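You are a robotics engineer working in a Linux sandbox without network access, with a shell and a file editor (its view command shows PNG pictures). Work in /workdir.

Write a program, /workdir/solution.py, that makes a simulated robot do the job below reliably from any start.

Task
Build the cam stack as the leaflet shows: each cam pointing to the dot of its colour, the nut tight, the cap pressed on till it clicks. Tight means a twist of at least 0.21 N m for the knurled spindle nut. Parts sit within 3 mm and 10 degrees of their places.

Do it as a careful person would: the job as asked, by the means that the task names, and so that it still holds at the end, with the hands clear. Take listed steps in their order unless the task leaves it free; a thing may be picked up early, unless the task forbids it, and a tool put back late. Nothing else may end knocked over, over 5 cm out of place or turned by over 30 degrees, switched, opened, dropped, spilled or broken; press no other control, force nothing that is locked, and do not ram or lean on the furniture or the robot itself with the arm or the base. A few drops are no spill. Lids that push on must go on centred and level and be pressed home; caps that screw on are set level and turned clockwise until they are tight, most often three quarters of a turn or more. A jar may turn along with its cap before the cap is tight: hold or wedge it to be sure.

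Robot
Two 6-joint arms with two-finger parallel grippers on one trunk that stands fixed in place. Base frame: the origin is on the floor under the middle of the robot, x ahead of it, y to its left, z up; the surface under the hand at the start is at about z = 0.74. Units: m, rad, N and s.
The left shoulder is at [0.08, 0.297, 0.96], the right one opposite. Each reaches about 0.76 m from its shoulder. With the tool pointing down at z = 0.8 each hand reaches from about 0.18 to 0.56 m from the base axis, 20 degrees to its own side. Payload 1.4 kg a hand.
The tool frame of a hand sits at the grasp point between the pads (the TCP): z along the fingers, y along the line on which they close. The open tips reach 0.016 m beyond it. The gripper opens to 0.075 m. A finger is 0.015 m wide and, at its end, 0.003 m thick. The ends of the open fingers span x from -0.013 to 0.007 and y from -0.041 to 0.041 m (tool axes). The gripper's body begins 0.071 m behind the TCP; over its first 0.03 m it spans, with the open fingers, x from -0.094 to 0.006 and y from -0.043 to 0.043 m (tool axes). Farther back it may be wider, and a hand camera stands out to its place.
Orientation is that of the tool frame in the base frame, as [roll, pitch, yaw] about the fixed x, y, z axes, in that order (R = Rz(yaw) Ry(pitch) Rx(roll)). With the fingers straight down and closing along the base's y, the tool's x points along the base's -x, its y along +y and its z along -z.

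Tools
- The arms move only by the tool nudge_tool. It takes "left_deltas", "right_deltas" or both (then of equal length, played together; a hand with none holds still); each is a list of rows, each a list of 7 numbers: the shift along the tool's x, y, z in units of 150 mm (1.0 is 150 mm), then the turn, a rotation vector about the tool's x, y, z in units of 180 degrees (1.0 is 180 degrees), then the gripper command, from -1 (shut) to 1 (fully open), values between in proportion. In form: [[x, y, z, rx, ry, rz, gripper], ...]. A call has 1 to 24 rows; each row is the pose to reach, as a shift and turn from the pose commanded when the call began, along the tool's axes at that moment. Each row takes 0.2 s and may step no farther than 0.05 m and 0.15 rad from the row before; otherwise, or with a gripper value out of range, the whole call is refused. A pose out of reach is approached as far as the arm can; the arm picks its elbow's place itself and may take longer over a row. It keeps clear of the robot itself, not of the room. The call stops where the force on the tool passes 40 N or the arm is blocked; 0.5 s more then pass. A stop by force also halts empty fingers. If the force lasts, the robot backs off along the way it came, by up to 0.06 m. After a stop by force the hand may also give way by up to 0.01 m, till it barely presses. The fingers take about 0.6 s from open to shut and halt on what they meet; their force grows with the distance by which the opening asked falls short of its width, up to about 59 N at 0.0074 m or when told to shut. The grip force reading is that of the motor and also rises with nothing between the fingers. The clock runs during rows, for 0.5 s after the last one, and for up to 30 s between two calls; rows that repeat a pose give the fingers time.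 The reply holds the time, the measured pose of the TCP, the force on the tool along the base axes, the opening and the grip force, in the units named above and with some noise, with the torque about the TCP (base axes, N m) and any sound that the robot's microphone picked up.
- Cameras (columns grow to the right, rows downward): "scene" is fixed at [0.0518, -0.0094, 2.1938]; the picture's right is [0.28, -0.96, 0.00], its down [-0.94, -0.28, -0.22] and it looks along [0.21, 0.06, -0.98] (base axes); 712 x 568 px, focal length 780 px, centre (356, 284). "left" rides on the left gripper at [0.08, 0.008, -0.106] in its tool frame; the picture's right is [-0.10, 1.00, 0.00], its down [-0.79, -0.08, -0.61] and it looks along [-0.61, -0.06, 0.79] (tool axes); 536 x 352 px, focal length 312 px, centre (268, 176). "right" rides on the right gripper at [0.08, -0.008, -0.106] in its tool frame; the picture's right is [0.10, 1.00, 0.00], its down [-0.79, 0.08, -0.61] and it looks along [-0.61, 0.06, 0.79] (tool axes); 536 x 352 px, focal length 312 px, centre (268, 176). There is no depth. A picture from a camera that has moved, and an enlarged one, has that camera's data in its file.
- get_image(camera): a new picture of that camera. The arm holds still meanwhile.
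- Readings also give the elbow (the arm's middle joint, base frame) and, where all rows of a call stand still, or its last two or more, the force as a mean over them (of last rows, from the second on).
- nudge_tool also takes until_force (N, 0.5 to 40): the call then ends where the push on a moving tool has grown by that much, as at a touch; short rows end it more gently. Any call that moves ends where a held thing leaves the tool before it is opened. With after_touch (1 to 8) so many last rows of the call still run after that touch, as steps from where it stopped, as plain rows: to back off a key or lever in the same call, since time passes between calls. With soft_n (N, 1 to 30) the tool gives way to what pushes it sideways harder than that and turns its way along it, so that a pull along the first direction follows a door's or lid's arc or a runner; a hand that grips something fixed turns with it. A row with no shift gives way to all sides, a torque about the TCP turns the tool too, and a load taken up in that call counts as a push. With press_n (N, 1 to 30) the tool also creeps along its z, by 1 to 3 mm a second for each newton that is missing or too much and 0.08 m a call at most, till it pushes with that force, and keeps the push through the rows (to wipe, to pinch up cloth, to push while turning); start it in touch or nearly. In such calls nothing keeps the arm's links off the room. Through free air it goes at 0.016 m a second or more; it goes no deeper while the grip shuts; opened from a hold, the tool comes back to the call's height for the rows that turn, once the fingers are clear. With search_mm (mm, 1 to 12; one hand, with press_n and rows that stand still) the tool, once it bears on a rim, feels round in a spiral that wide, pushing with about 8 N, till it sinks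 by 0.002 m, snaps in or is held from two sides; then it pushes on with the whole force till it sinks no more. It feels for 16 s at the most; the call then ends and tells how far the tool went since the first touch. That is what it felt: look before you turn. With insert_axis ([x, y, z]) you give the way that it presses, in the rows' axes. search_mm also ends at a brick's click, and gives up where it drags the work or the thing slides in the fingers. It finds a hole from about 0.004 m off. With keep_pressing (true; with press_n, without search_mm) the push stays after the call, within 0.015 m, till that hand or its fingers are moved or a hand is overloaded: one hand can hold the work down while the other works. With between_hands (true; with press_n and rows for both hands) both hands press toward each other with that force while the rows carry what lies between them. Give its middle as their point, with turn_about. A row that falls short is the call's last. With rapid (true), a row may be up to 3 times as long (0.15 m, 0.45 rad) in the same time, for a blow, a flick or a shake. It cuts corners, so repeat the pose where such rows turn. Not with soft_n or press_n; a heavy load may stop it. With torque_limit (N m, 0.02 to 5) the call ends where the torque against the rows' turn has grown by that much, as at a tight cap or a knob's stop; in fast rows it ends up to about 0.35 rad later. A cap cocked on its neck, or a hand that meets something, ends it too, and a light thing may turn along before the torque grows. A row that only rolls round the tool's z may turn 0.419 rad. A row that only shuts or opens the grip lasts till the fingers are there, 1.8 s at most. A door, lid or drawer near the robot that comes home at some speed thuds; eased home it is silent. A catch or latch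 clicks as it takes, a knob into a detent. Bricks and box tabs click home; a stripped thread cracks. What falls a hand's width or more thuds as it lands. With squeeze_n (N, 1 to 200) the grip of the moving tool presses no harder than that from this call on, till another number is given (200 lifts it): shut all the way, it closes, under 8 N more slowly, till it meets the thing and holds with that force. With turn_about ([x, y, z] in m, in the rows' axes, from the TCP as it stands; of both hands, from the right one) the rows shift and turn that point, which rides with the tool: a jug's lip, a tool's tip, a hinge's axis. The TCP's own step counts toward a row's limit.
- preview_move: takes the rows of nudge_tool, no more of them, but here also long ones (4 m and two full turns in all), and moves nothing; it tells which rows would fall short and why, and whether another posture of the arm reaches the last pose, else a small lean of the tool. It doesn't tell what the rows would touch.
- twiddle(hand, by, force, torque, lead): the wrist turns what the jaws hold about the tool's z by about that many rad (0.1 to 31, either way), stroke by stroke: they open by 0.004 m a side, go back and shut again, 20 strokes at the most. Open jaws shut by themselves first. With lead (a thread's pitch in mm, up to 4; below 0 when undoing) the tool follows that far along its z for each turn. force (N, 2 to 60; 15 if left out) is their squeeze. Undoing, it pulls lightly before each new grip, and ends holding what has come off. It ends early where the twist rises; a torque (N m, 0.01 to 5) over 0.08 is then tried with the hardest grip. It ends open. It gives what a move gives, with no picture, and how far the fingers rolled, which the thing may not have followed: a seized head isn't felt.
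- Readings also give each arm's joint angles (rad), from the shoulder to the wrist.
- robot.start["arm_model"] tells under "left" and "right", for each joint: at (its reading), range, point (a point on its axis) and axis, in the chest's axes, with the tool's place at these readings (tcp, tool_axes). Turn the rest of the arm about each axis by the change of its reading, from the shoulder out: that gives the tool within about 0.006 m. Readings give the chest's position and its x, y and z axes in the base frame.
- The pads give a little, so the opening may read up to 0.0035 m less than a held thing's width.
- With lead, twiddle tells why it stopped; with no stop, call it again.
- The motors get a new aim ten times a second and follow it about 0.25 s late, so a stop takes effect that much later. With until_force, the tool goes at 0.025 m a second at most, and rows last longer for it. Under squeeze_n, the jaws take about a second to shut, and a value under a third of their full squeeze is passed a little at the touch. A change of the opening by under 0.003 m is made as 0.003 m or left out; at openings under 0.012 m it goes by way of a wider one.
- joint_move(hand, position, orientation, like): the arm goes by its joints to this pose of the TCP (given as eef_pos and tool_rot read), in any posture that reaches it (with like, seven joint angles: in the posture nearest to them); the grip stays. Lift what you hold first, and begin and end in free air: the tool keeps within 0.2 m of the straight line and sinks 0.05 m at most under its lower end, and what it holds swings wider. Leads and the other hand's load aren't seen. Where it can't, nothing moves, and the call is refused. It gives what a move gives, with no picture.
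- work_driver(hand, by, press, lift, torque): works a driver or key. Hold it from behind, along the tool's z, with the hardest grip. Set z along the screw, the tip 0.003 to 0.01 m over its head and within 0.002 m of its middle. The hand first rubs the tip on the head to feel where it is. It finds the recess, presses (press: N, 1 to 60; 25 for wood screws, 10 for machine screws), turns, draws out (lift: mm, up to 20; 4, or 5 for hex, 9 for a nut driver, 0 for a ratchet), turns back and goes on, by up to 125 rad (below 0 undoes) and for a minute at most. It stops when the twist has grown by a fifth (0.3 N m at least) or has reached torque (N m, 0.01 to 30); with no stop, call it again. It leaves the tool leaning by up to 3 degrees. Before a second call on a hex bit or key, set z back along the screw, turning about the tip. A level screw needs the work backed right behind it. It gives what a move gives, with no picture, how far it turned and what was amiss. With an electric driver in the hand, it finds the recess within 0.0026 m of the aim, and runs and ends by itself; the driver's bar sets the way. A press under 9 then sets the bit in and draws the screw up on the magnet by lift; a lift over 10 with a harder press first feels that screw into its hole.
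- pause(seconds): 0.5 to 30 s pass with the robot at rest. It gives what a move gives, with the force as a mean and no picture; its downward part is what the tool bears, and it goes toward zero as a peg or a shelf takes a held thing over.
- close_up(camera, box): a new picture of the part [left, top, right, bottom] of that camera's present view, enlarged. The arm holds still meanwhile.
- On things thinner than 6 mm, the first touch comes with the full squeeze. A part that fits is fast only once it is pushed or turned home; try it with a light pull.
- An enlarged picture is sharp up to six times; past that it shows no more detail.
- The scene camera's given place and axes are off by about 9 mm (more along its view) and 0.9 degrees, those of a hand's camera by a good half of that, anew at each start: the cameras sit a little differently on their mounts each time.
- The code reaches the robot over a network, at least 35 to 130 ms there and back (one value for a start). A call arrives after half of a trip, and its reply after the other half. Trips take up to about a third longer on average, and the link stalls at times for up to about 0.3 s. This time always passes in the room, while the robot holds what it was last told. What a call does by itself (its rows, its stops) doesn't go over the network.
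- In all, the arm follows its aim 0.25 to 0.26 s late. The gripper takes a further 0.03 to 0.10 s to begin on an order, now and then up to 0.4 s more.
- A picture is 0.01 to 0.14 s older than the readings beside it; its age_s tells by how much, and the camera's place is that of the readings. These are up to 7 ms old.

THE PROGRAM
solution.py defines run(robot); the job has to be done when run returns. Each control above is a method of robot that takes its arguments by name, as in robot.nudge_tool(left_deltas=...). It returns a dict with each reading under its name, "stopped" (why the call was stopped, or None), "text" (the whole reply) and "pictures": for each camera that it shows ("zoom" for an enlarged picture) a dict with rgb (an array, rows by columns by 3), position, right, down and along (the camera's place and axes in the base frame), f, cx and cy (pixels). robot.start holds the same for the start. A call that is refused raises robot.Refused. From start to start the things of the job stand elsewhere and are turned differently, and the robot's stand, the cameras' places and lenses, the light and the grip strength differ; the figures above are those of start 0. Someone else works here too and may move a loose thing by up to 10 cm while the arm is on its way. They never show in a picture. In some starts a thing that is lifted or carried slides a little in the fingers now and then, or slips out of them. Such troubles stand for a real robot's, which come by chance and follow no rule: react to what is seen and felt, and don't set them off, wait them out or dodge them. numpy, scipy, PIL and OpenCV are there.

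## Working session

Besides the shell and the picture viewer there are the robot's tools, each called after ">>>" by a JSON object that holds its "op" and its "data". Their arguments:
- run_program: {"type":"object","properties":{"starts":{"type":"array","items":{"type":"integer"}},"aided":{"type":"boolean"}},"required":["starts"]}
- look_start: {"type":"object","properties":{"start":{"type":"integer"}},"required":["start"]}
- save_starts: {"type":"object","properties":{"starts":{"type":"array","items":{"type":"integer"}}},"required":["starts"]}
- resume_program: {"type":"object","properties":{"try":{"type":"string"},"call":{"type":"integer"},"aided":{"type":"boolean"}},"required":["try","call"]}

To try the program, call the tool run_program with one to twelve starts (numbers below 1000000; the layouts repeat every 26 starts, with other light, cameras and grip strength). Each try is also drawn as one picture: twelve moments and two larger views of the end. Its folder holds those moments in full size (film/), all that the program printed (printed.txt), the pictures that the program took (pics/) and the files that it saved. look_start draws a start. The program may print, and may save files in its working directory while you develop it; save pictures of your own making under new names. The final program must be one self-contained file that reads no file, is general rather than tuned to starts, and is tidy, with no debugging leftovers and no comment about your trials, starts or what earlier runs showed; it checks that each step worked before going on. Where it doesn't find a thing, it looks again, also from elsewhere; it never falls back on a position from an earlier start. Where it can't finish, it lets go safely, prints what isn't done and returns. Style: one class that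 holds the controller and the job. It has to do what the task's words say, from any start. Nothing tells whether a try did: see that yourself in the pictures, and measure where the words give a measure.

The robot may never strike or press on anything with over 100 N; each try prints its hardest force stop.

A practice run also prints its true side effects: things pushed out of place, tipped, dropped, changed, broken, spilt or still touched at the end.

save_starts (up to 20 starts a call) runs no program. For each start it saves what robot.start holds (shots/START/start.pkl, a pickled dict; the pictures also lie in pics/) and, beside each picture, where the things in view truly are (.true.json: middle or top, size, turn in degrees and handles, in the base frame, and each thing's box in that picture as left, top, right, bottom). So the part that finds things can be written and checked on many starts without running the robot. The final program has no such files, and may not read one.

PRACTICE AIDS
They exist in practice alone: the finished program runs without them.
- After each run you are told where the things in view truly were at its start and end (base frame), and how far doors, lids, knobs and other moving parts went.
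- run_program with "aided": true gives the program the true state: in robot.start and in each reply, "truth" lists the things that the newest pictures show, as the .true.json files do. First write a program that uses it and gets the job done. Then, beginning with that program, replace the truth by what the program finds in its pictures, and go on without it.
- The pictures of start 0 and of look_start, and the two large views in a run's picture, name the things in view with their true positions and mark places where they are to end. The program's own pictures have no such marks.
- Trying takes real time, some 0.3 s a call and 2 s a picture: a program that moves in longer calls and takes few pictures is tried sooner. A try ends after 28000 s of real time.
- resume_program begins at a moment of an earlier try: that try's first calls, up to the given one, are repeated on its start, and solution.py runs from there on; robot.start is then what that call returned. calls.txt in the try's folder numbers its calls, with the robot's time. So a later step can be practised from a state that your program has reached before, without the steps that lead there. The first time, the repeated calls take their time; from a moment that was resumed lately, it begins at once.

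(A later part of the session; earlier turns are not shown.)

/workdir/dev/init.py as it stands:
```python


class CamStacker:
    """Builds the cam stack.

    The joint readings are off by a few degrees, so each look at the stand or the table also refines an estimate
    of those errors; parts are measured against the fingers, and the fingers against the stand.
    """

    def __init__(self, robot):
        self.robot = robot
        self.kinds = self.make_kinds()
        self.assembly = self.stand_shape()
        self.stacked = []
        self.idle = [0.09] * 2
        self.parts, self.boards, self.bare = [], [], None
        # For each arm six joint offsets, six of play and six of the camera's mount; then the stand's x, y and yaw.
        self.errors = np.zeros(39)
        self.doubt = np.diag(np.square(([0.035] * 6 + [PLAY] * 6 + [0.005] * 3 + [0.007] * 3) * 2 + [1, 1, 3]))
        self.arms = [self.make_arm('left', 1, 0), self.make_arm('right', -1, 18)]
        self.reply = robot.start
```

```bash
cd /workdir/dev && ls -la && cat build.sh mk.sh && wc -l head.py consts.py init.py m1.py v1.py shapes.py v2.py v3.py g1.py g2.py job.py dbg.py 2>/dev/null
```

```text
total 92956
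drwxr-xr-x 2 agent agent     4096 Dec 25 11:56 .
drwxr-xr-x 7 agent agent     4096 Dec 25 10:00 ..
-rw-r--r-- 1 agent agent      406 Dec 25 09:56 a4.py
-rw-r--r-- 1 agent agent     4039 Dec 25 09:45 base0.py
-rwxr-xr-x 1 agent agent      508 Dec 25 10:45 build.sh
-rw-r--r-- 1 agent agent     1333 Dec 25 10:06 c1.py
-rw-r--r-- 1 agent agent     2515 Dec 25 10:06 c2.py
-rw-r--r-- 1 agent agent      750 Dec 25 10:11 c3.py
-rw-r--r-- 1 agent agent     1235 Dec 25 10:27 c4.py
-rw-r--r-- 1 agent agent      709 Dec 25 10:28 c5.py
-rw-r--r-- 1 agent agent    31145 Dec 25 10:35 colours.pkl
-rw-r--r-- 1 agent agent     4061 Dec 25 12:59 consts.py
-rw-r--r-- 1 agent agent     7894 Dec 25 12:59 dbg.py
-rw-r--r-- 1 agent agent     1103 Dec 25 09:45 e1.py
-rw-r--r-- 1 agent agent     1055 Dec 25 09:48 e2.py
-rw-r--r-- 1 agent agent     1078 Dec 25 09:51 e3.py
-rw-r--r-- 1 agent agent     1223 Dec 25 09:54 e4.py
-rw-r--r-- 1 agent agent     1640 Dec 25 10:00 e5.py
-rw-r--r-- 1 agent agent      158 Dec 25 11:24 ed.py
-rw-r--r-- 1 agent agent      729 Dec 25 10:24 f1.py
-rw-r--r-- 1 agent agent      409 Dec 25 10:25 f2.py
-rw-r--r-- 1 agent agent      817 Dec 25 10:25 f3.py
-rw-r--r-- 1 agent agent     2189 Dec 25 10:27 f4.py
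-rw-r--r-- 1 agent agent 33985307 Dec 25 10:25 fingers.pkl
-rw-r--r-- 1 agent agent     7864 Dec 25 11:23 g1.py
-rw-r--r-- 1 agent agent    12673 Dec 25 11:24 g2.py
-rw-r--r-- 1 agent agent     2286 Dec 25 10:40 head.py
-rw-r--r-- 1 agent agent      901 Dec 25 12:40 init.py
-rw-r--r-- 1 agent agent    19621 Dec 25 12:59 job.py
-rw-r--r-- 1 agent agent      795 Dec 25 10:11 k1.py
-rw-r--r-- 1 agent agent     2362 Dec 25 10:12 k2.py
-rw-r--r-- 1 agent agent      495 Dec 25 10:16 k3.py
-rw-r--r-- 1 agent agent      748 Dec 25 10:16 k4.py
-rw-r--r-- 1 agent agent      599 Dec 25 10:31 k5.py
-rw-r--r-- 1 agent agent      887 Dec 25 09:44 kin0.py
-rw-r--r-- 1 agent agent   101766 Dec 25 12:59 lib.py
-rw-r--r-- 1 agent agent    10509 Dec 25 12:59 m1.py
-rwxr-xr-x 1 agent agent      355 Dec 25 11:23 mk.sh
-rw-r--r-- 1 agent agent      574 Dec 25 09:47 mont.py
-rw-r--r-- 1 agent agent      545 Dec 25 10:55 o1.py
-rw-r--r-- 1 agent agent      767 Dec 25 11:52 o10.py
-rw-r--r-- 1 agent agent     1191 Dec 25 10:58 o2.py
-rw-r--r-- 1 agent agent      887 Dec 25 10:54 o3.py
-rw-r--r-- 1 agent agent     2008 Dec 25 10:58 o4.py
-rw-r--r-- 1 agent agent     1426 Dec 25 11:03 o5.py
-rw-r--r-- 1 agent agent      340 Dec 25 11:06 o6.py
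-rw-r--r-- 1 agent agent      640 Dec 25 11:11 o7.py
-rw-r--r-- 1 agent agent     1557 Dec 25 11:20 o8.py
-rw-r--r-- 1 agent agent     1781 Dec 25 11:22 o9.py
-rw-r--r-- 1 agent agent     1662 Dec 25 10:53 off.py
-rw-r--r-- 1 agent agent     1002 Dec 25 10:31 p1.py
-rw-r--r-- 1 agent agent      973 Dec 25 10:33 p2.py
-rw-r--r-- 1 agent agent     1450 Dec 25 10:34 p3.py
-rw-r--r-- 1 agent agent      791 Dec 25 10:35 p4.py
-rw-r--r-- 1 agent agent     1164 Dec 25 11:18 p5.py
-rw-r--r-- 1 agent agent 60387343 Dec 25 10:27 partobs.pkl
-rw-r--r-- 1 agent agent     1111 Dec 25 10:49 s1.py
-rw-r--r-- 1 agent agent      299 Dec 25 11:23 s2.py
-rw-r--r-- 1 agent agent      411 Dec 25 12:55 s3.py
-rw-r--r-- 1 agent agent      875 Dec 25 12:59 s4.py
-rw-r--r-- 1 agent agent     4118 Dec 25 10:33 shapes.py
-rw-r--r-- 1 agent agent     3961 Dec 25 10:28 shapes_dev.py
-rw-r--r-- 1 agent agent    76528 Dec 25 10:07 standfits.pkl
-rw-r--r-- 1 agent agent   241687 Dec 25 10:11 standfits2.pkl
-rw-r--r-- 1 agent agent     2126 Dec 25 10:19 t0.py
-rw-r--r-- 1 agent agent     1181 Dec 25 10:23 t1.py
-rw-r--r-- 1 agent agent      785 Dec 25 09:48 top.py
-rw-r--r-- 1 agent agent    10930 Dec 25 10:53 v1.py
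-rw-r--r-- 1 agent agent     7869 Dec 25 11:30 v2.py
-rw-r--r-- 1 agent agent    20930 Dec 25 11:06 v3.py
-rw-r--r-- 1 agent agent      951 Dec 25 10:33 vis.py
#!/bin/bash
# usage: build.sh [tail]  -> ../solution.py
cd /workdir/dev
{ cat head.py consts.py init.py m1.py; echo; cat v1.py | sed -n '1,/# -* pictures/p' | head -n -1; cat shapes.py; echo; sed -n '/# -* pictures/,$p' v1.py; echo; cat v2.py; echo; cat v3.py g1.py; [ -f g2.py ] && cat g2.py;  [ -f job.py ] && cat job.py; } > lib.py
if [ -n "$1" ]; then cat lib.py dbg.py $1 > ../solution.py; else cat lib.py end.py > ../solution.py; fi
python3 -c "compile(open('/workdir/solution.py').read(),'s','exec')"
#!/bin/bash
# usage: mk.sh checkpoint-file 'python body'
cd /workdir/dev
cat > s3.py <<EOT
def run(robot):
    t0 = time.time()
    J = Dbg.restore(robot, '$(readlink -f $1)')
    try:
        $2
    except Exception:
        print(traceback.format_exc()[-700:])
    print('stacked', len(J.stacked), 'real %.0f' % (time.time() - t0))
EOT
./build.sh s3.py
    90 head.py
    79 consts.py
    21 init.py
   191 m1.py
   180 v1.py
    60 shapes.py
   121 v2.py
   347 v3.py
   147 g1.py
   192 g2.py
   380 job.py
   119 dbg.py
  1927 total
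```

```bash
cd /workdir/dev && cat head.py consts.py init.py m1.py
```

```text
import itertools
from types import SimpleNamespace as Record

import cv2
import numpy as np
from scipy.optimize import linear_sum_assignment
from scipy.spatial.transform import Rotation

MM = 0.001
DEG = np.pi / 180
UP = np.array([0.0, 0.0, 1.0])
DOWN = np.diag([-1.0, 1.0, -1.0])


def unit(v):
    return v / np.maximum(np.linalg.norm(v, axis=-1, keepdims=True), 1e-12)


def wrap(angle):
    return (angle + np.pi) % (2 * np.pi) - np.pi


def spin(vector):
    return cv2.Rodrigues(np.asarray(vector, float))[0]


def spin_of(matrix):
    return Rotation.from_matrix(matrix).as_rotvec()


def rot_x(a):
    return np.array([[1, 0, 0], [0, np.cos(a), -np.sin(a)], [0, np.sin(a), np.cos(a)]])


def rot_y(a):
    return np.array([[np.cos(a), 0, np.sin(a)], [0, 1, 0], [-np.sin(a), 0, np.cos(a)]])


def rot_z(a):
    return np.array([[np.cos(a), -np.sin(a), 0], [np.sin(a), np.cos(a), 0], [0, 0, 1]])


def frame(position=(0, 0, 0), rotation=np.eye(3)):
    pose = np.eye(4)
    pose[:3, :3], pose[:3, 3] = rotation, position
    return pose


def inverse(pose):
    return frame(-pose[:3, :3].T @ pose[:3, 3], pose[:3, :3].T)


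def apply(pose, points):
    return np.asarray(points) @ pose[:3, :3].T + pose[:3, 3]


def moved(pose, step):
    """The pose shifted by step[:3] and turned about its own origin by step[3:], both in outer axes."""
    return frame(pose[:3, 3] + step[:3], spin(step[3:]) @ pose[:3, :3])


def gap(target, pose):
    """The step that moved() needs to bring pose to target."""
    return np.r_[target[:3, 3] - pose[:3, 3], spin_of(target[:3, :3] @ pose[:3, :3].T)]


def angle_between(a, b):
    return np.arccos(np.clip(unit(a) @ unit(b), -1, 1))


def turn_onto(a, b):
    """The least rotation that turns direction a onto direction b."""
    axis = np.cross(a, b)
    if np.linalg.norm(axis) < 1e-9:
        axis = np.cross(a, [0.6, 0.48, 0.64])
    return spin(unit(axis) * angle_between(a, b))


def aimed(azimuth, tilt, roll=0.0):
    """The tool pointing down, its fingers tilted out toward the azimuth and then rolled to the side."""
    return rot_z(azimuth) @ rot_y(-tilt) @ rot_x(roll) @ DOWN


def raised(pose, height):
    return frame(pose[:3, 3] + height * UP, pose[:3, :3])


def heading(vector):
    return np.arctan2(vector[1], vector[0])


# The arm: links in m, and how far friction holds each joint behind its aim, in rad.
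SHOULDER = np.array([0.06, 0.3, 0.96])
TURRET = np.array([0.02, 0.0, 0.0])
UPPER_ARM = np.array([0.0, 0.0, 0.264])
FOREARM = np.array([0.245, 0.0, 0.06])
WRIST = np.array([0.0, 0.0, -0.074])
HAND = np.array([0.044, 0.0, 0.1663])
STRAIGHT_ELBOW = 0.42
DEAD_BAND = np.array([8, 21, 15, 14, 9.5, 12]) * 1e-3
LEAST_STEP = np.array([3, 5, 5, 5, 3, 4]) * 1e-3
SCATTER = np.array([2, 3, 3, 2.5, 2, 2]) * 1e-3
STIFFNESS = np.array([80, 80, 80, 10, 10, 10])
PLAY = 0.003

# The robot's own body, with a margin: its trunk, its shoulders and its mast, as (pose, half sizes).
BODY = [(frame(), (0.182, 0.49, 0.88)), (frame([0.06, 0.3, 0]), (0.08, 1.01)), (frame([0.06, -0.3, 0]), (0.08, 1.01)),
        (frame([-0.05, 0, 0]), (0.06, 3))]

# Travel: how far each joint moves the hand, ways to raise it, its resting place, and where it looks (reach, bearing).
LEVERS = np.array([0.45, 0.45, 0.35, 0.25, 0.18, 0.1])
LIFTS = np.array([[0, -back, fold, pitch, 0, 0] for back, fold, pitch in (
    (0, 0, 0), (0.2, 0, 0), (0.45, 0, 0), (0.25, 0, 0.25), (0.5, 0, 0.3), (0.6, 0.3, 0.1), (1.0, 0.4, 0.1), (0.1, -0.25, 0.2))])
REST = np.array([0.24, 0.44, 0.99])
SCAN = ((0.22, 25), (0.34, 20), (0.45, 15), (0.56, 10), (0.58, -20), (0.47, -25), (0.36, -32), (0.25, -35))

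# The gripper, in tool axes: a finger's outline as the hand camera sees it, its cross-sections in mm
# (z, back edge, thickness), and the middle of its tip.
OPEN = 0.075
FINGER = np.array([[7.2, 18.5, -39], [7.2, 13.1, -26], [7.2, 7.6, -13], [7.2, 5.3, -1], [7, 2.7, 14.3], [5.7, 2.1, 16.3],
                   [5.7, 0.3, 16.3], [-4.3, 0.3, 16.3], [-13.3, 0.3, 7], [-19.5, 0.3, -1], [-26.1, 0.3, -13],
                   [-33.9, 0.3, -26]]) * MM
FIN = ((15, -5.6, 2.5), (12, -8.5, 3), (9, -11.4, 3.6), (5.5, -14.8, 4.2), (1.5, -18.6, 5), (-3.5, -23.2, 5.8),
       (-9, -28, 7), (-16, -34, 9), (-25, -42, 12.5), (-36, -58, 17), (-48, -92, 21))
PAD = np.array([0.001, 0.0, 0.0108])
TIP = np.array([0.0007, 0.0, 0.0163])

# The kit: heights on the stand above its foot, its dots counter-clockwise, and the leaflet's order.
TABLE = 0.74
BOARD = np.array([0.13, 0.1, 0.009])
STAND_RADIUS = 0.0535
DECK, STEP, HEX_TOP, THREAD_TOP, PIN_TOP = 0.0197, 0.0246, 0.1215, 0.132, 0.172
DOTS = ('yellow', 'white', 'orange', 'green', 'blue', 'red')
DOT_PLACES = np.array([[0.0426 * np.cos(k * 60 * DEG), 0.0426 * np.sin(k * 60 * DEG), DECK] for k in range(6)])
ORDER = ('red', 'ring', 'white', 'ring', 'green', 'ring', 'yellow', 'ring', 'blue', 'ring', 'orange', 'nut', 'sleeve', 'cap')

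# Where each kind of part can come to rest short of its place.
LEDGES = dict(cam=HEX_TOP, ring=HEX_TOP, nut=THREAD_TOP, sleeve=PIN_TOP - 0.001, cap=PIN_TOP - 0.002)

# The nut: its thread, half a stroke of the hand, the twist aimed at, and the push that keeps the stand from turning.
PITCH = 0.0015
SWING = 65 * DEG
TWIST = 0.31
HOLD_DOWN = 12

HUES = dict(red=-22 * DEG, orange=2 * DEG, yellow=26 * DEG, green=102 * DEG, blue=180 * DEG)
TABLE_TINT = np.array([0.03, 0.17])

# The map of the table, and how far a first guess of a part's pose is trusted.
CELL = 0.004
GRID = np.dstack(np.mgrid[0.1:0.9:CELL, -0.72:0.72:CELL])
ROUGH_PRIOR = np.diag([0.008 ** -2] * 3 + [0.3 ** -2] * 3)
WAYS = np.array([np.cos(np.arange(12) * 15 * DEG), np.sin(np.arange(12) * 15 * DEG)])
FIT_NOISE = np.array([0.0004] * 3 + [0.003] * 3)

# Grasps: places on the pads for the middle of a part, the play of the open fingers, the length of the last straight
# move to a part and to the pin, and what it costs to set a part down and pick it up again.
SEATS = np.array([[x, 0, z] for x in np.arange(-5, 6, 2) for z in np.arange(7, 15.1, 0.5)]) * MM
GAPE = 0.012
APPROACH = 0.055
HOVER = 0.014
REGRASP = 4.0

# Offsets at which to try again where a part catches on the spindle.
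RETRIES = np.array([[x * MM, y * MM, 0, 0, 0, turn * DEG] for x, y, turn in (
    (0, 0, 0), (0, 0, 0), (1.2, 0, 2), (-1.2, 0, -2), (0, 1.2, -2), (0, -1.2, 2), (0, 0, 0))])

Trouble = RuntimeError



class CamStacker:
    """Builds the cam stack.

    The joint readings are off by a few degrees, so each look at the stand or the table also refines an estimate
    of those errors; parts are measured against the fingers, and the fingers against the stand.
    """

    def __init__(self, robot):
        self.robot = robot
        self.kinds = self.make_kinds()
        self.assembly = self.stand_shape()
        self.stacked = []
        self.idle = [0.09] * 2
        self.parts, self.boards, self.bare = [], [], None
        # For each arm six joint offsets, six of play and six of the camera's mount; then the stand's x, y and yaw.
        self.errors = np.zeros(39)
        self.doubt = np.diag(np.square(([0.035] * 6 + [PLAY] * 6 + [0.005] * 3 + [0.007] * 3) * 2 + [1, 1, 3]))
        self.arms = [self.make_arm('left', 1, 0), self.make_arm('right', -1, 18)]
        self.reply = robot.start

    # -------------------------------------------------------------- kinematics

    def make_arm(self, name, sign, first):
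        start = self.robot.start
        limits = np.delete(start['arm_model'][name]['range'], 2, axis=0)
        limits[2, 0] = STRAIGHT_ELBOW
        arm = Record(name=name, sign=sign, limits=limits, slot=first + np.arange(18), opening=OPEN, held=None, push=0,
                     camera=self.make_view(start['pictures'][name], None), cast=np.zeros(2),
                     mount=inverse(self.read_tool(start, name)) @ self.read_camera(start['pictures'][name]))
        self.read(arm, start)
        arm.aim = arm.joints.copy()
        return arm

    @staticmethod
    def read_tool(reply, name):
        return frame(reply[name + '_eef_pos'], Rotation.from_euler('xyz', reply[name + '_tool_rot']).as_matrix())

    @staticmethod
    def read_camera(picture):
        left, _, right = np.linalg.svd(np.c_[picture['right'], picture['down'], picture['along']])
        return frame(picture['position'], left @ right)

    def read(self, arm, reply):
        arm.joints = np.delete(reply[arm.name + '_joint angles'], 2)
        arm.width = reply[arm.name + '_gripper_width']
        self.sharpen(arm, self.read_tool(reply, arm.name))

    def sharpen(self, arm, tool):
        """Brings the joint readings into line with a finer reading of the tool's pose."""
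        weights = np.array([5, 5, 5, 1, 1, 1])
        pose, axes, points = self.chain(arm, arm.joints)
        rates = self.rates(axes, points, pose[:3, 3]) * weights[:, None]
        arm.joints = arm.joints + np.linalg.solve(rates.T @ rates + 0.003 * np.eye(6), rates.T @ (gap(tool, pose) * weights))

    @staticmethod
    def chain(arm, joints):
        """The tool's pose at these joint angles, with the direction of each joint's axis and a point on it."""
        side = arm.sign
        turret = rot_z(-side * joints[0])
        upper = turret @ rot_y(joints[1])
        fore = upper @ rot_y(joints[2] - np.pi / 2)
        wrist = fore @ rot_y(joints[3] - np.pi / 2)
        palm = wrist @ rot_x(side * (joints[4] - np.pi / 2))
        tool = palm @ rot_z(side * joints[5]) @ DOWN
        points = np.cumsum([SHOULDER * [1, side, 1], turret @ TURRET, upper @ UPPER_ARM, fore @ FOREARM, wrist @ WRIST, np.zeros(3)], axis=0)
        axes = np.array([-side * UP, turret[:, 1], turret[:, 1], turret[:, 1], side * wrist[:, 0], side * palm[:, 2]])
        return frame(points[-1] + tool @ HAND, tool), axes, points

    @staticmethod
    def rates(axes, points, place):
        """How a frame at the place shifts and turns for a turn about each axis."""
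        return np.r_[np.cross(axes, place - points).T, axes.T]

    def bias(self, arm):
        return self.errors[arm.slot[:6]] + self.errors[arm.slot[6:12]]

    def tool(self, arm, joints=None):
        """The tool's true pose, as far as the arm's errors are known."""
        return self.chain(arm, (arm.joints if joints is None else joints) + self.bias(arm))[0]

    def lens(self, arm):
        """The camera's true pose in the tool frame."""
        return moved(arm.mount, self.errors[arm.slot[12:]])

    def solve(self, arm, pose, margin=0.04):
        """The joint readings that put the tool at the pose, or None if that is out of reach."""
        side = arm.sign
        centre = pose[:3, 3] - pose[:3, :3] @ HAND - SHOULDER * [1, side, 1]
        heading = np.arctan2(centre[1], centre[0])
        turn = rot_z(-heading) @ pose[:3, :3] @ DOWN
        pitch = np.arctan2(turn[0, 2], turn[2, 2])
        ahead, _, above = rot_z(-heading) @ centre - rot_y(pitch) @ WRIST - TURRET
        upper, fore = UPPER_ARM[2], np.linalg.norm(FOREARM)
        fold = (ahead ** 2 + above ** 2 - upper ** 2 - fore ** 2) / (2 * upper * fore)
        if abs(fold) > 1:
            return None
        fold = np.arccos(fold)
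        shoulder = np.arctan2(ahead, above) - np.arctan2(fore * np.sin(fold), upper + fore * np.cos(fold))
        elbow = fold + np.arctan2(FOREARM[2], FOREARM[0])
        joints = np.array([-side * heading, shoulder, elbow, pitch + np.pi - shoulder - elbow,
                           np.pi / 2 - side * np.arcsin(np.clip(turn[1, 2], -1, 1)), side * np.arctan2(turn[1, 0], turn[1, 1])])
        joints -= self.bias(arm)
        return joints if self.room(arm, joints) > margin else None

    @staticmethod
    def room(arm, joints):
        return min((joints - arm.limits[:, 0]).min(), (arm.limits[:, 1] - joints).min())

    # ------------------------------------------------------------------ motion

    def command(self, control, **arguments):
        reply = getattr(self.robot, control)(**arguments)
        for arm in self.arms:
            self.read(arm, reply)
        return reply

    def drive(self, arm, aims, **options):
        """Sends joint aims to the motors, one to a row. Tells whether they all ran."""
        steps, last = [], arm.aim
        for aim in aims:
            step = gap(self.chain(arm, aim)[0], self.chain(arm, last)[0])
            count = int(max(np.linalg.norm(step[:3]) / 0.045, np.linalg.norm(step[3:]) / 0.135)) + 1
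            steps.extend(np.linspace(last, aim, count + 1)[1:])
            last = aim
        for batch in np.array_split(steps, (len(steps) + 21) // 22):
            back = inverse(self.chain(arm, arm.aim)[0])
            shifts = [back @ self.chain(arm, aim)[0] for aim in batch]
            rows = [[*(s[:3, 3] / 0.15).tolist(), *(spin_of(s[:3, :3]) / np.pi).tolist(), float(2 * arm.opening / OPEN - 1)] for s in shifts]
            self.reply = self.command('nudge_tool', **{arm.name + '_deltas': rows}, **options)
            if self.reply['stopped'] or 'out of reach' in self.reply['text'] and np.abs(arm.joints - batch[-1]).max() > 0.05:
                arm.aim, arm.push = arm.joints.copy(), 0
                return False
            arm.aim = batch[-1]
        return True

    def follow(self, arm, path, pace=0.035, free=True, **options):
        """Goes through the joint positions; each aim leads its joint by what friction holds that joint back."""
        path = np.vstack([arm.joints, path])
        poses = [self.chain(arm, joints)[0] for joints in path]
        steps = np.array([gap(b, a) for a, b in zip(poses, poses[1:])])
        effort = np.maximum(np.linalg.norm(steps[:, :3], axis=1), np.linalg.norm(steps[:, 3:], axis=1) * 0.27) / pace
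        along = np.r_[0, np.cumsum(effort + 1e-9)]
        count = int(along[-1] + 2.5)
        speed = np.minimum(np.minimum(np.arange(count) + 1, count - np.arange(count)) * 0.4 - 0.1, 1)
        lag = arm.aim - arm.joints - self.flex(arm, arm.joints, arm.push)
        held, aims, way, lead = path[0].copy(), [], np.zeros(6), np.zeros(6)
        for mark in np.cumsum(speed) / speed.sum() * along[-1]:
            joints = np.array([np.interp(mark, along, column) for column in path.T])
            moving = np.abs(joints - held) > np.where((joints - held) * way > 0, 0, 0.4 * LEAST_STEP)
            turning = moving & ((joints - held) * way <= 0)
            taut = free & (way == 0) & (np.abs(lag * np.sign(joints - held) / DEAD_BAND - 1.3) < 0.6)
            way[moving], held[moving] = np.sign(joints - held)[moving], joints[moving]
            lead[turning] = np.where(taut, lag, way * DEAD_BAND)[turning]
            aims.append(held + lead + self.flex(arm, held, arm.push))
        done = self.drive(arm, aims + aims[-1:], **options)
        self.loosen(arm, np.abs(path[-1] - path[0]).max())
        if done and free and not arm.push:
            arm.aim = arm.aim + 0.4 * np.abs(way) * np.clip(arm.joints + way * DEAD_BAND - arm.aim, -0.03, 0.03)
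        return done

    def flex(self, arm, joints, force):
        """How far the soft joints give while the pads push straight down with the force."""
        pose, axes, points = self.chain(arm, joints + self.bias(arm))
        return -force * self.rates(axes, points, apply(pose, PAD))[2] / STIFFNESS

    def press(self, arm, force):
        """Eases the downward push of the hand to this force, and keeps it there."""
        change = self.flex(arm, arm.joints, force - arm.push)
        count, arm.push = int(abs(force - arm.push) / 4) + 2, force
        return self.drive(arm, arm.aim + np.outer(np.linspace(0, 1, count + 1)[1:], change))

    def line(self, arm, target, joints=None):
        """Joint positions along the straight way to the target, or None if it leaves the arm's reach."""
        start = self.tool(arm, joints)
        step = gap(target, start)
        count = int(max(np.linalg.norm(step[:3]) / 0.01, np.linalg.norm(step[3:]) / 0.05)) + 1
        path = [self.solve(arm, moved(start, step * share), 0.0) for share in np.linspace(0, 1, count + 1)[1:]]
        return None if any(joints is None for joints in path) else path

    def glide(self, arm, target, pace=0.02, **options):
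        path = self.line(arm, target)
        if path is None:
            raise Trouble('a straight move leaves the reach of the %s arm' % arm.name)
        return self.follow(arm, path, pace, **options)

    def trim(self, arm, target, point, allowed, tries=4):
        """Brings a point on the tool within the allowed errors, moving only those joints that do it most exactly."""
        for _ in range(tries):
            pose, axes, points = self.chain(arm, arm.joints + self.bias(arm))
            error = gap(target @ frame(point), pose @ frame(point)) / allowed
            if np.abs(error).max() < 1:
                return True
            rates = self.rates(axes, points, apply(pose, point)) / allowed[:, None]
            best, least = None, error @ error
            for chosen in itertools.product((0, 1), repeat=6):
                part = rates * chosen
                step = np.linalg.solve(part.T @ part + np.eye(6), part.T @ error)
                step = np.sign(step) * np.maximum(np.abs(step), LEAST_STEP) * chosen
                slack = 1 - np.clip(np.sign(step) * (arm.aim - arm.joints) / DEAD_BAND, -1, 1)
                cost = np.sum((error - rates @ step) ** 2) + np.sum((part * SCATTER * (0.7 + 0.4 * slack)) ** 2)
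                if cost < least and self.room(arm, arm.joints + step) > 0.025:
                    best, least = step, cost
            if best is None or not best.any():
                break
            self.follow(arm, [arm.joints + best], 0.01)
        return False

    def set_grip(self, arm, opening, **options):
        arm.opening = min(opening, OPEN)
        self.drive(arm, [arm.aim] * 3, **options)
```

```bash
cd /workdir/dev && cat job.py
```

```text
    # ------------------------------------------------------------ handling parts

    def draw_back(self, arm, targets):
        """Leaves a tight place along the first of these straight ways that is within reach."""
        for target in targets:
            if self.line(arm, target) is not None:
                return self.glide(arm, target)
        return False

    def rise(self, arm, height):
        tool = self.tool(arm)
        home = unit((SHOULDER * [1, arm.sign, 1] - tool[:3, 3]) * [1, 1, 0])
        return self.draw_back(arm, [frame(tool[:3, 3] + height * (UP + share * home), tool[:3, :3]) for share in (0, 0.15, 0.5, 1)])

    def check_stand(self, arm):
        """Takes a look at the whole stand, and searches the table if it has gone."""
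        self.take_turn(arm)
        if not (self.face(arm, self.stand[:3, 3] + 0.03 * UP, 0.27) and self.see_stand(arm) or self.study_stand(arm, self.scan(arm))):
            raise Trouble('the stand is not to be seen')

    def bring_stand(self):
        """Slides the stand to where both hands can reach down over its spindle."""
        for _ in range(5):
            goal = self.plan_drag()
            if goal is None:
                return
            arm = self.plan_tow(goal)[0]
            self.check_stand(arm)
            goal = self.plan_drag()
            if goal is not None:
                self.tow(arm, goal, *self.plan_tow(goal, arm)[1:])
                self.check_stand(arm)

    def tow(self, arm, goal, entry, start, end):
        """Grips the spindle from the side and slides the stand along, unless it has been moved meanwhile."""
        stand = self.stand
        arm.opening = 0.045
        self.travel(arm, self.solve(arm, entry))
        if not self.track_stand([self.look(arm)]) or np.linalg.norm(gap(self.stand, stand)[:2]) > 0.01:
            return
        self.glide(arm, self.stand @ inverse(stand) @ start)
        self.set_grip(arm, 0)
        if arm.width > 0.008:
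            before = self.tool(arm)
            self.glide(arm, end, 0.008)
            self.follow(arm, [arm.joints])
            self.errors[-3:-1] += (self.tool(arm) - before)[:2, 3]
        self.forget([-3, -2, -1], [0.01, 0.01, 0.15])
        self.set_grip(arm, 0.045)
        self.draw_back(arm, [frame(self.tool(arm)[:3, 3] + entry[:3, 3] - start[:3, 3], self.tool(arm)[:3, :3])])
        arm.opening = OPEN

    def settle(self, view, part):
        """Learns the hand's height from a part that rests on the table or a board, and notes where the part is."""
        lowest = apply(part.found.pose, part.kind.shape.points)[:, 2].min()
        expected = raised(part.found.pose, apply(part.pose, part.kind.shape.points)[:, 2].min() - lowest)
        self.learn([view], part.found, 'table', expected, np.array([1, 1, 0.0005, 1, 1, 1]))
        part.pose = part.guesses[part.kind.name].pose = self.set_down(view, part.kind, part.found.pose)

    def fit_boards(self, view):
        for k, board in enumerate(self.boards):
            belief = np.diag(np.array([0.005, 0.005, 1e-4, 1e-4, 1e-4, 0.015]) ** -2)
            found = self.fit([view], self.board_shape(), board, (10, 7, 5, 3, 2), prior=(board, belief))
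            if found.score > 0.3 and found.seen > 0.05:
                self.boards[k] = found.pose

    def inspect(self, arm, part):
        """Takes a near look at a listed part and lists what is really there."""
        view = self.look(arm)
        self.fit_boards(view)
        self.parts = [other for other in self.parts if other is not part]
        seen = self.identify(view, self.middle(part), self.kinds, 0.02)
        if seen.merit > 0.42:
            self.settle(view, seen)
            self.fit_boards(view)
            self.note_part(seen)
            return seen
        arm.opening = OPEN
        for swing in (-35 * DEG, 35 * DEG):
            if self.face(arm, self.middle(part), 0.32, swing):
                self.list_parts([self.look(arm)])
        return None

    def wanted(self):
        """The listed part to take next; of like parts the one nearest to the stand."""
        names = ORDER[len(self.stacked):]
        parts = [part for name, part in zip(names, self.allot()) if name == names[0] and part is not None]
        return min(parts, key=lambda part: np.linalg.norm(part.pose[:3, 3] - self.stand[:3, 3]), default=None)

    def fetch(self):
        """Finds the next part and picks it up. Returns the arm that holds it."""
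        arm = seen = None
        for attempt in range(9):
            part = self.wanted()
            if part is None:
                self.parts = []
                self.survey()
                continue
            plan = self.plan_pick(part, arm if part is seen else None)
            if plan is None:
                arm = self.arms[int(part.pose[1, 3] < 0)]
                self.take_turn(arm)
                self.face(arm, self.middle(part), 0.2, (attempt % 3 - 1) * 45 * DEG)
            else:
                away = np.linalg.norm((plan.hover - plan.arm.joints) * LEVERS)
                arm = plan.arm
                arm.opening = plan.opening
                self.take_turn(arm)
                self.travel(arm, plan.hover)
                if part is seen and away < 0.1 and self.pick(part, plan):
                    return arm
            seen = self.inspect(arm, part)
        raise Trouble('the %s could not be picked up' % ORDER[len(self.stacked)])

    def look_closely(self, arm, kind, pose):
        return self.look(arm, apply(pose, kind.shape.points[::9]), 22)

    def refit(self, view, kind, pose, prior=ROUGH_PRIOR):
        """Fits a part that is near the pose, and searches more widely if it does not fit well there."""
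        found = self.fit([view], kind.shape, pose, (10, 7, 5, 3, 2, 1.5, 1.2), prior=(pose, prior))
        if found.score < 0.62:
            other = self.search(view, kind, apply(pose, kind.shape.middle), lying=view.arm.held is None)
            if other.score * other.merit > found.score + 0.05:
                return other
        return found

    def pick(self, part, plan):
        """Goes down to the part, grips it and lifts it. Tells whether the hand holds it."""
        arm, kind = plan.arm, part.kind
        self.glide(arm, self.backed(plan.pose, 0.022))
        view = self.look_closely(arm, kind, part.pose)
        part.found = self.refit(view, kind, part.pose)
        plan = None
        if part.found.score > 0.35:
            self.settle(view, part)
            plan = self.snug(arm, part, self.across(part.pose[:3, :3].T @ self.tool(arm)[:3, :3]))
        if plan is None:
            self.glide(arm, self.backed(self.tool(arm), APPROACH - 0.022))
            return False
        self.glide(arm, self.backed(plan.pose, 0.005), 0.012)
        self.trim(arm, self.backed(plan.pose, 0.005), PAD, np.array([0.001, 0.001, 0.002, 0.03, 0.03, 0.04]), 2)
        self.glide(arm, plan.pose, 0.008)
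        self.trim(arm, plan.pose, PAD, np.array([0.0012, 0.0012, 0.0008, 0.04, 0.04, 0.05]), 2)
        self.set_grip(arm, 0)
        grasp = inverse(self.tool(arm)) @ part.pose
        grasp[1, 3] = 0
        if abs(arm.width + 0.001 - 2 * kind.radius) < 0.005:
            arm.held = Record(kind=kind, grasp=self.face_up(kind, grasp), name=ORDER[len(self.stacked)], tint=part.tint)
            self.parts = [other for other in self.parts if other is not part]
        else:
            self.set_grip(arm, plan.opening)
        self.rise(arm, APPROACH)
        return arm.held is not None

    @staticmethod
    def across(turn):
        """The nearest turn of the tool, in a part's axes, that closes square to the part's axis."""
        return turn_onto(turn[:, 1], turn[:, 1] * [1, 1, 0]) @ turn

    def measure_held(self, arm, view=None):
        """Measures how the part sits in the fingers."""
        held = arm.held
        if arm.width < held.kind.radius:
            raise Trouble('the %s slipped out' % held.name)
        view = view or self.look_closely(arm, held.kind, self.tool(arm) @ held.grasp)
        tool = self.tool(arm, view.joints)
        axes = np.kron(np.eye(2), tool[:3, :3])
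        found = self.refit(view, held.kind, tool @ held.grasp, axes @ np.diag(np.array([0.003, 0.002, 0.003, 0.03, 0.2, 0.2]) ** -2) @ axes.T)
        if found.score > 0.3:
            held.grasp = self.face_up(held.kind, inverse(tool) @ found.pose)
        return found.score > 0.3

    def let_go(self, arm):
        self.follow(arm, [arm.joints])
        self.set_grip(arm, arm.width + GAPE + 0.002)
        arm.held = None

    def stage(self, arm):
        """Sets the held part down on a free spot, from where it can be gripped better."""
        kind = arm.held.kind
        pose, rest = self.plan_stage(arm)
        self.travel(arm, self.solve(arm, raised(pose, APPROACH)))
        self.glide(arm, raised(pose, 0.008), 0.015)
        self.glide(arm, raised(pose, -0.001), 0.005)
        part = Record(kind=kind, pose=rest, merit=1.0, tint=arm.held.tint)
        self.let_go(arm)
        self.note_part(Record(**vars(part), guesses={kind.name: part}))
        self.draw_back(arm, [self.backed(self.tool(arm), APPROACH)])

    # ------------------------------------------------------------------ stacking

    def line_up(self, arm, azimuth, height, allowed, offset):
        """Brings the held part onto the spindle's axis at the height, by sight. Returns the tool's pose for that."""
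        kind, seat = self.seat()
        for _ in range(4):
            held = self.tool(arm) @ arm.held.grasp
            view = self.look(arm, np.r_[apply(held, kind.shape.points[::9]), apply(self.stand, [[0, 0, PIN_TOP], [0, 0, min(seat[2, 3], 0.08)]])], 18)
            if not (self.measure_held(arm, view) and self.track_stand([view])):
                raise Trouble('the %s or the spindle is not where it should be' % arm.held.name)
            grasp = arm.held.grasp
            yaw = heading(seat[:3, 0]) if kind.keyed else azimuth - heading(grasp[1, :3])
            target = moved(self.over_stand(grasp, yaw, height) @ grasp, offset) @ inverse(grasp)
            error = gap(target @ grasp, self.tool(arm) @ grasp)
            if np.abs(error / allowed).max() > 3:
                self.glide(arm, target, 0.01)
            self.trim(arm, target, grasp[:3, 3], allowed, 8)
            if np.linalg.norm(error[:3]) < 0.015 and np.linalg.norm(error[3:]) < 0.08:
                break
        return target

    def height_on_stand(self, arm):
        return (self.tool(arm) @ arm.held.grasp)[2, 3] - TABLE

    def slide_to(self, arm, pose, height):
        """Moves the held part along the spindle to the height, keeping the pose otherwise. Returns the height reached."""
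        self.glide(arm, raised(pose, TABLE + height - (pose @ arm.held.grasp)[2, 3]), 0.006, free=False)
        return self.height_on_stand(arm)

    def slip_over(self, arm, azimuth, ledge, allowed):
        """Eases the held part past a ledge of the spindle, lining it up anew each time that it catches."""
        level = ledge + arm.held.kind.half
        for offset in RETRIES:
            pose = self.line_up(arm, azimuth, level + 0.0035, allowed, offset)
            if self.slide_to(arm, pose, level - 0.009) < level - 0.0042:
                return pose
            self.slide_to(arm, pose, level + 0.006)
        raise Trouble('the %s does not go onto the spindle' % arm.held.name)

    def place(self, arm, yaw):
        """Guides the held part over the pin and down the spindle as far as the hand can go."""
        kind = arm.held.kind
        azimuth = yaw + heading(arm.held.grasp[1, :3])
        self.travel(arm, self.solve(arm, self.over_stand(arm.held.grasp, yaw, PIN_TOP + kind.half + HOVER)))
        fine = np.array([0.0007, 0.0007, 0.0018, 0.02, 0.02, 0.015 if kind.keyed else 0.1])
        if kind.name in ('cam', 'ring'):
            self.slide_to(arm, self.slip_over(arm, azimuth, PIN_TOP, 2 * fine), HEX_TOP + kind.half + 0.005)
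        pose = self.slip_over(arm, azimuth, HEX_TOP if kind.name in ('cam', 'ring') else PIN_TOP, fine)
        self.slide_to(arm, pose, THREAD_TOP + kind.half if kind.name == 'nut' else self.lowest(arm.held.grasp))

    def sight_height(self, arm, heights):
        """Looks for the next part on the spindle near each of the heights. Returns its pose on the stand, or None."""
        kind, seat = self.seat()
        poses = [self.stand @ raised(seat, height - seat[2, 3]) for height in heights]
        view = self.look(arm, np.vstack([apply(pose, kind.shape.points[::9]) for pose in poses]), 22)
        belief = np.diag(np.array([0.0007, 0.0007, 0.003, 0.03, 0.03, 0.1]) ** -2)
        found = max((self.fit([view], kind.shape, pose, (6, 4, 3, 2, 1.5), [(self.assembly, self.stand)], (pose, belief))
                     for pose in poses), key=lambda found: found.score)
        return inverse(self.stand) @ found.pose if found.score > 0.45 else None

    def find_on_spindle(self, arm):
        """Where the next part is on the stand, be it in its place or higher up, or None."""
        kind, seat = self.seat()
        self.check_stand(arm)
        ledge = LEDGES[kind.name] + kind.half
        for heights in ([seat[2, 3]] if kind.name not in ('nut', 'cap') else [], np.r_[np.arange(seat[2, 3], ledge, 0.005), ledge]):
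            pose = self.sight_height(arm, heights) if len(heights) else None
            if pose is not None:
                return pose
        return None

    def in_place(self, pose):
        kind, seat = self.seat()
        error = np.abs(gap(seat, pose))
        return error[:3].max() < 0.003 and (error[5] < 10 * DEG or not kind.keyed)

    def add_to_assembly(self):
        kind, seat = self.seat()
        self.stacked.append((kind, seat))
        whole, part, turn = self.assembly, kind.shape, int(round(heading(seat[:3, 0]) / DEG))
        outer = np.linalg.norm(part.points[:, :2], axis=1) > 0.9 * kind.radius
        added = dict(points=apply(seat, part.points), length=part.length, trust=part.trust, creased=part.creased,
                     **{name: getattr(part, name) @ seat[:3, :3].T for name in ('tangents', 'left', 'right')})
        for name, values in added.items():
            setattr(whole, name, np.concatenate([getattr(whole, name), values[outer]]))
        whole.slabs += [(low + seat[2, 3], high + seat[2, 3], np.full(360, -1), np.roll(rim, turn)) for low, high, _, rim in part.slabs]

    # ------------------------------------------------------------ the nut and the cap

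    def upright(self, arm, height, swing=0.0, tilt=0.0):
        """The tool over the spindle with its fingertips at the height, swung round from the way its arm points."""
        rotation = aimed(heading(self.stand[:3, 3] - SHOULDER * [1, arm.sign, 1]) + swing, tilt)
        return frame(self.stand[:3, 3] + height * UP - rotation @ TIP, rotation)

    def straddle(self, height, radius):
        """Brings the nearer hand down round the spindle, open and upright. Returns its arm."""
        arm = min(self.arms, key=lambda arm: np.linalg.norm(self.stand[:3, 3] - SHOULDER * [1, arm.sign, 1]))
        self.take_turn(arm)
        hovers = [self.solve(arm, self.upright(arm, PIN_TOP + 0.025, 0, tilt * DEG)) for tilt in range(0, 30, 4)]
        if all(joints is None for joints in hovers):
            raise Trouble('the stand is out of reach')
        arm.opening = 2 * radius + GAPE + 0.002
        self.travel(arm, next(joints for joints in hovers if joints is not None))
        if not self.track_stand([self.look_at_stand(arm, self.stand)]):
            raise Trouble('the stand has been moved')
        self.glide(arm, self.upright(arm, height), 0.012)
        return arm

    def swivel(self, arm, height, swing, free=False):
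        """Swings the upright hand round the spindle. Returns the twist that it then bears, clockwise."""
        start = spin_of(self.tool(arm)[:3, :3] @ self.upright(arm, height)[:3, :3].T)[2]
        swings = np.linspace(start, swing, int(abs(swing - start) / 0.07) + 2)[1:]
        path = [self.solve(arm, self.upright(arm, height, swing), 0.0) for swing in swings]
        if any(joints is None for joints in path) or not self.follow(arm, path, 0.036, free):
            raise Trouble('the hand cannot turn the nut')
        return self.reply[arm.name + '_moment'][2]

    def take_nut(self, arm, height, swing, look):
        """Grips the nut afresh, at this swing of the hand. Returns the height of its middle."""
        kind = self.kinds['nut']
        if arm.opening < 2 * kind.radius:
            self.set_grip(arm, 2 * kind.radius + GAPE + 0.002)
        self.swivel(arm, height, swing, True)
        if look:
            pose = self.sight_height(arm, [height]) if self.track_stand([self.look_at_stand(arm, self.stand)]) else None
            if pose is None:
                raise Trouble('the nut is not where it should be')
            height = pose[2, 3]
        self.trim(arm, self.upright(arm, height, swing), PAD, np.array([0.002, 0.002, 0.0013, 0.03, 0.03, 0.2]), 3)
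        self.set_grip(arm, 0)
        if abs(arm.width + 0.001 - 2 * kind.radius) > 0.002:
            raise Trouble('the fingers missed the nut')
        return height

    def run_down(self, arm, height):
        """Turns the nut on, stroke by stroke, until it meets the stack. Returns the height of its middle."""
        home = self.seat()[1][2, 3]
        for stroke in range(30):
            height = self.take_nut(arm, height, SWING, stroke % 4 == 0)
            for swing in np.linspace(SWING, -SWING, 2 if height > home + 1.6 * PITCH else 7)[1:]:
                twist = self.swivel(arm, height, swing)
                if twist > np.median(self.idle) + 0.08 and height < home + 2.5 * PITCH:
                    return height
                self.idle.append(twist)
            height = max(height - PITCH * SWING / np.pi, home - 0.001)
        raise Trouble('the nut does not run down')

    def tighten(self, arm, height):
        """Turns the nut in small steps while pressing the stand onto the table. Returns the twist that it reached."""
        self.take_nut(arm, height, 30 * DEG, False)
        self.press(arm, HOLD_DOWN)
        twists = []
        for swing in np.arange(26, -40, -4) * DEG:
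            twists.append(self.swivel(arm, height, swing) - np.median(self.idle))
            if twists[-1] > TWIST:
                break
            if sum(twist > 0.6 * TWIST for twist in twists) in (5, 8):
                self.press(arm, arm.push + 3)
        self.press(arm, 0)
        return max(twists)

    def screw_nut(self, height):
        """Screws the nut down from this height and tightens it."""
        arm = self.straddle(height, self.kinds['nut'].radius)
        twist = self.tighten(arm, self.run_down(arm, height))
        self.withdraw(arm)
        if self.face(arm, self.stand[:3, 3] + 0.03 * UP, 0.27):
            self.sight_stand(arm)
        return twist > 0.85 * TWIST

    def withdraw(self, arm):
        """Lets go of what is on the spindle and rises clear of the pin."""
        self.let_go(arm)
        self.rise(arm, TABLE + PIN_TOP + 0.045 - self.tool(arm)[2, 3])
        arm.opening = OPEN

    def add_part(self):
        """Does the next step of the leaflet."""
        for _ in range(5):
            arm = self.fetch()
            self.measure_held(arm)
            cost, yaw = self.plan_place(arm, arm.held.grasp, 0.06)
            if cost > REGRASP:
                self.stage(arm)
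                continue
            self.place(arm, yaw)
            if self.seated(arm):
                self.add_to_assembly()
                return
            raise Trouble('not seated')
```

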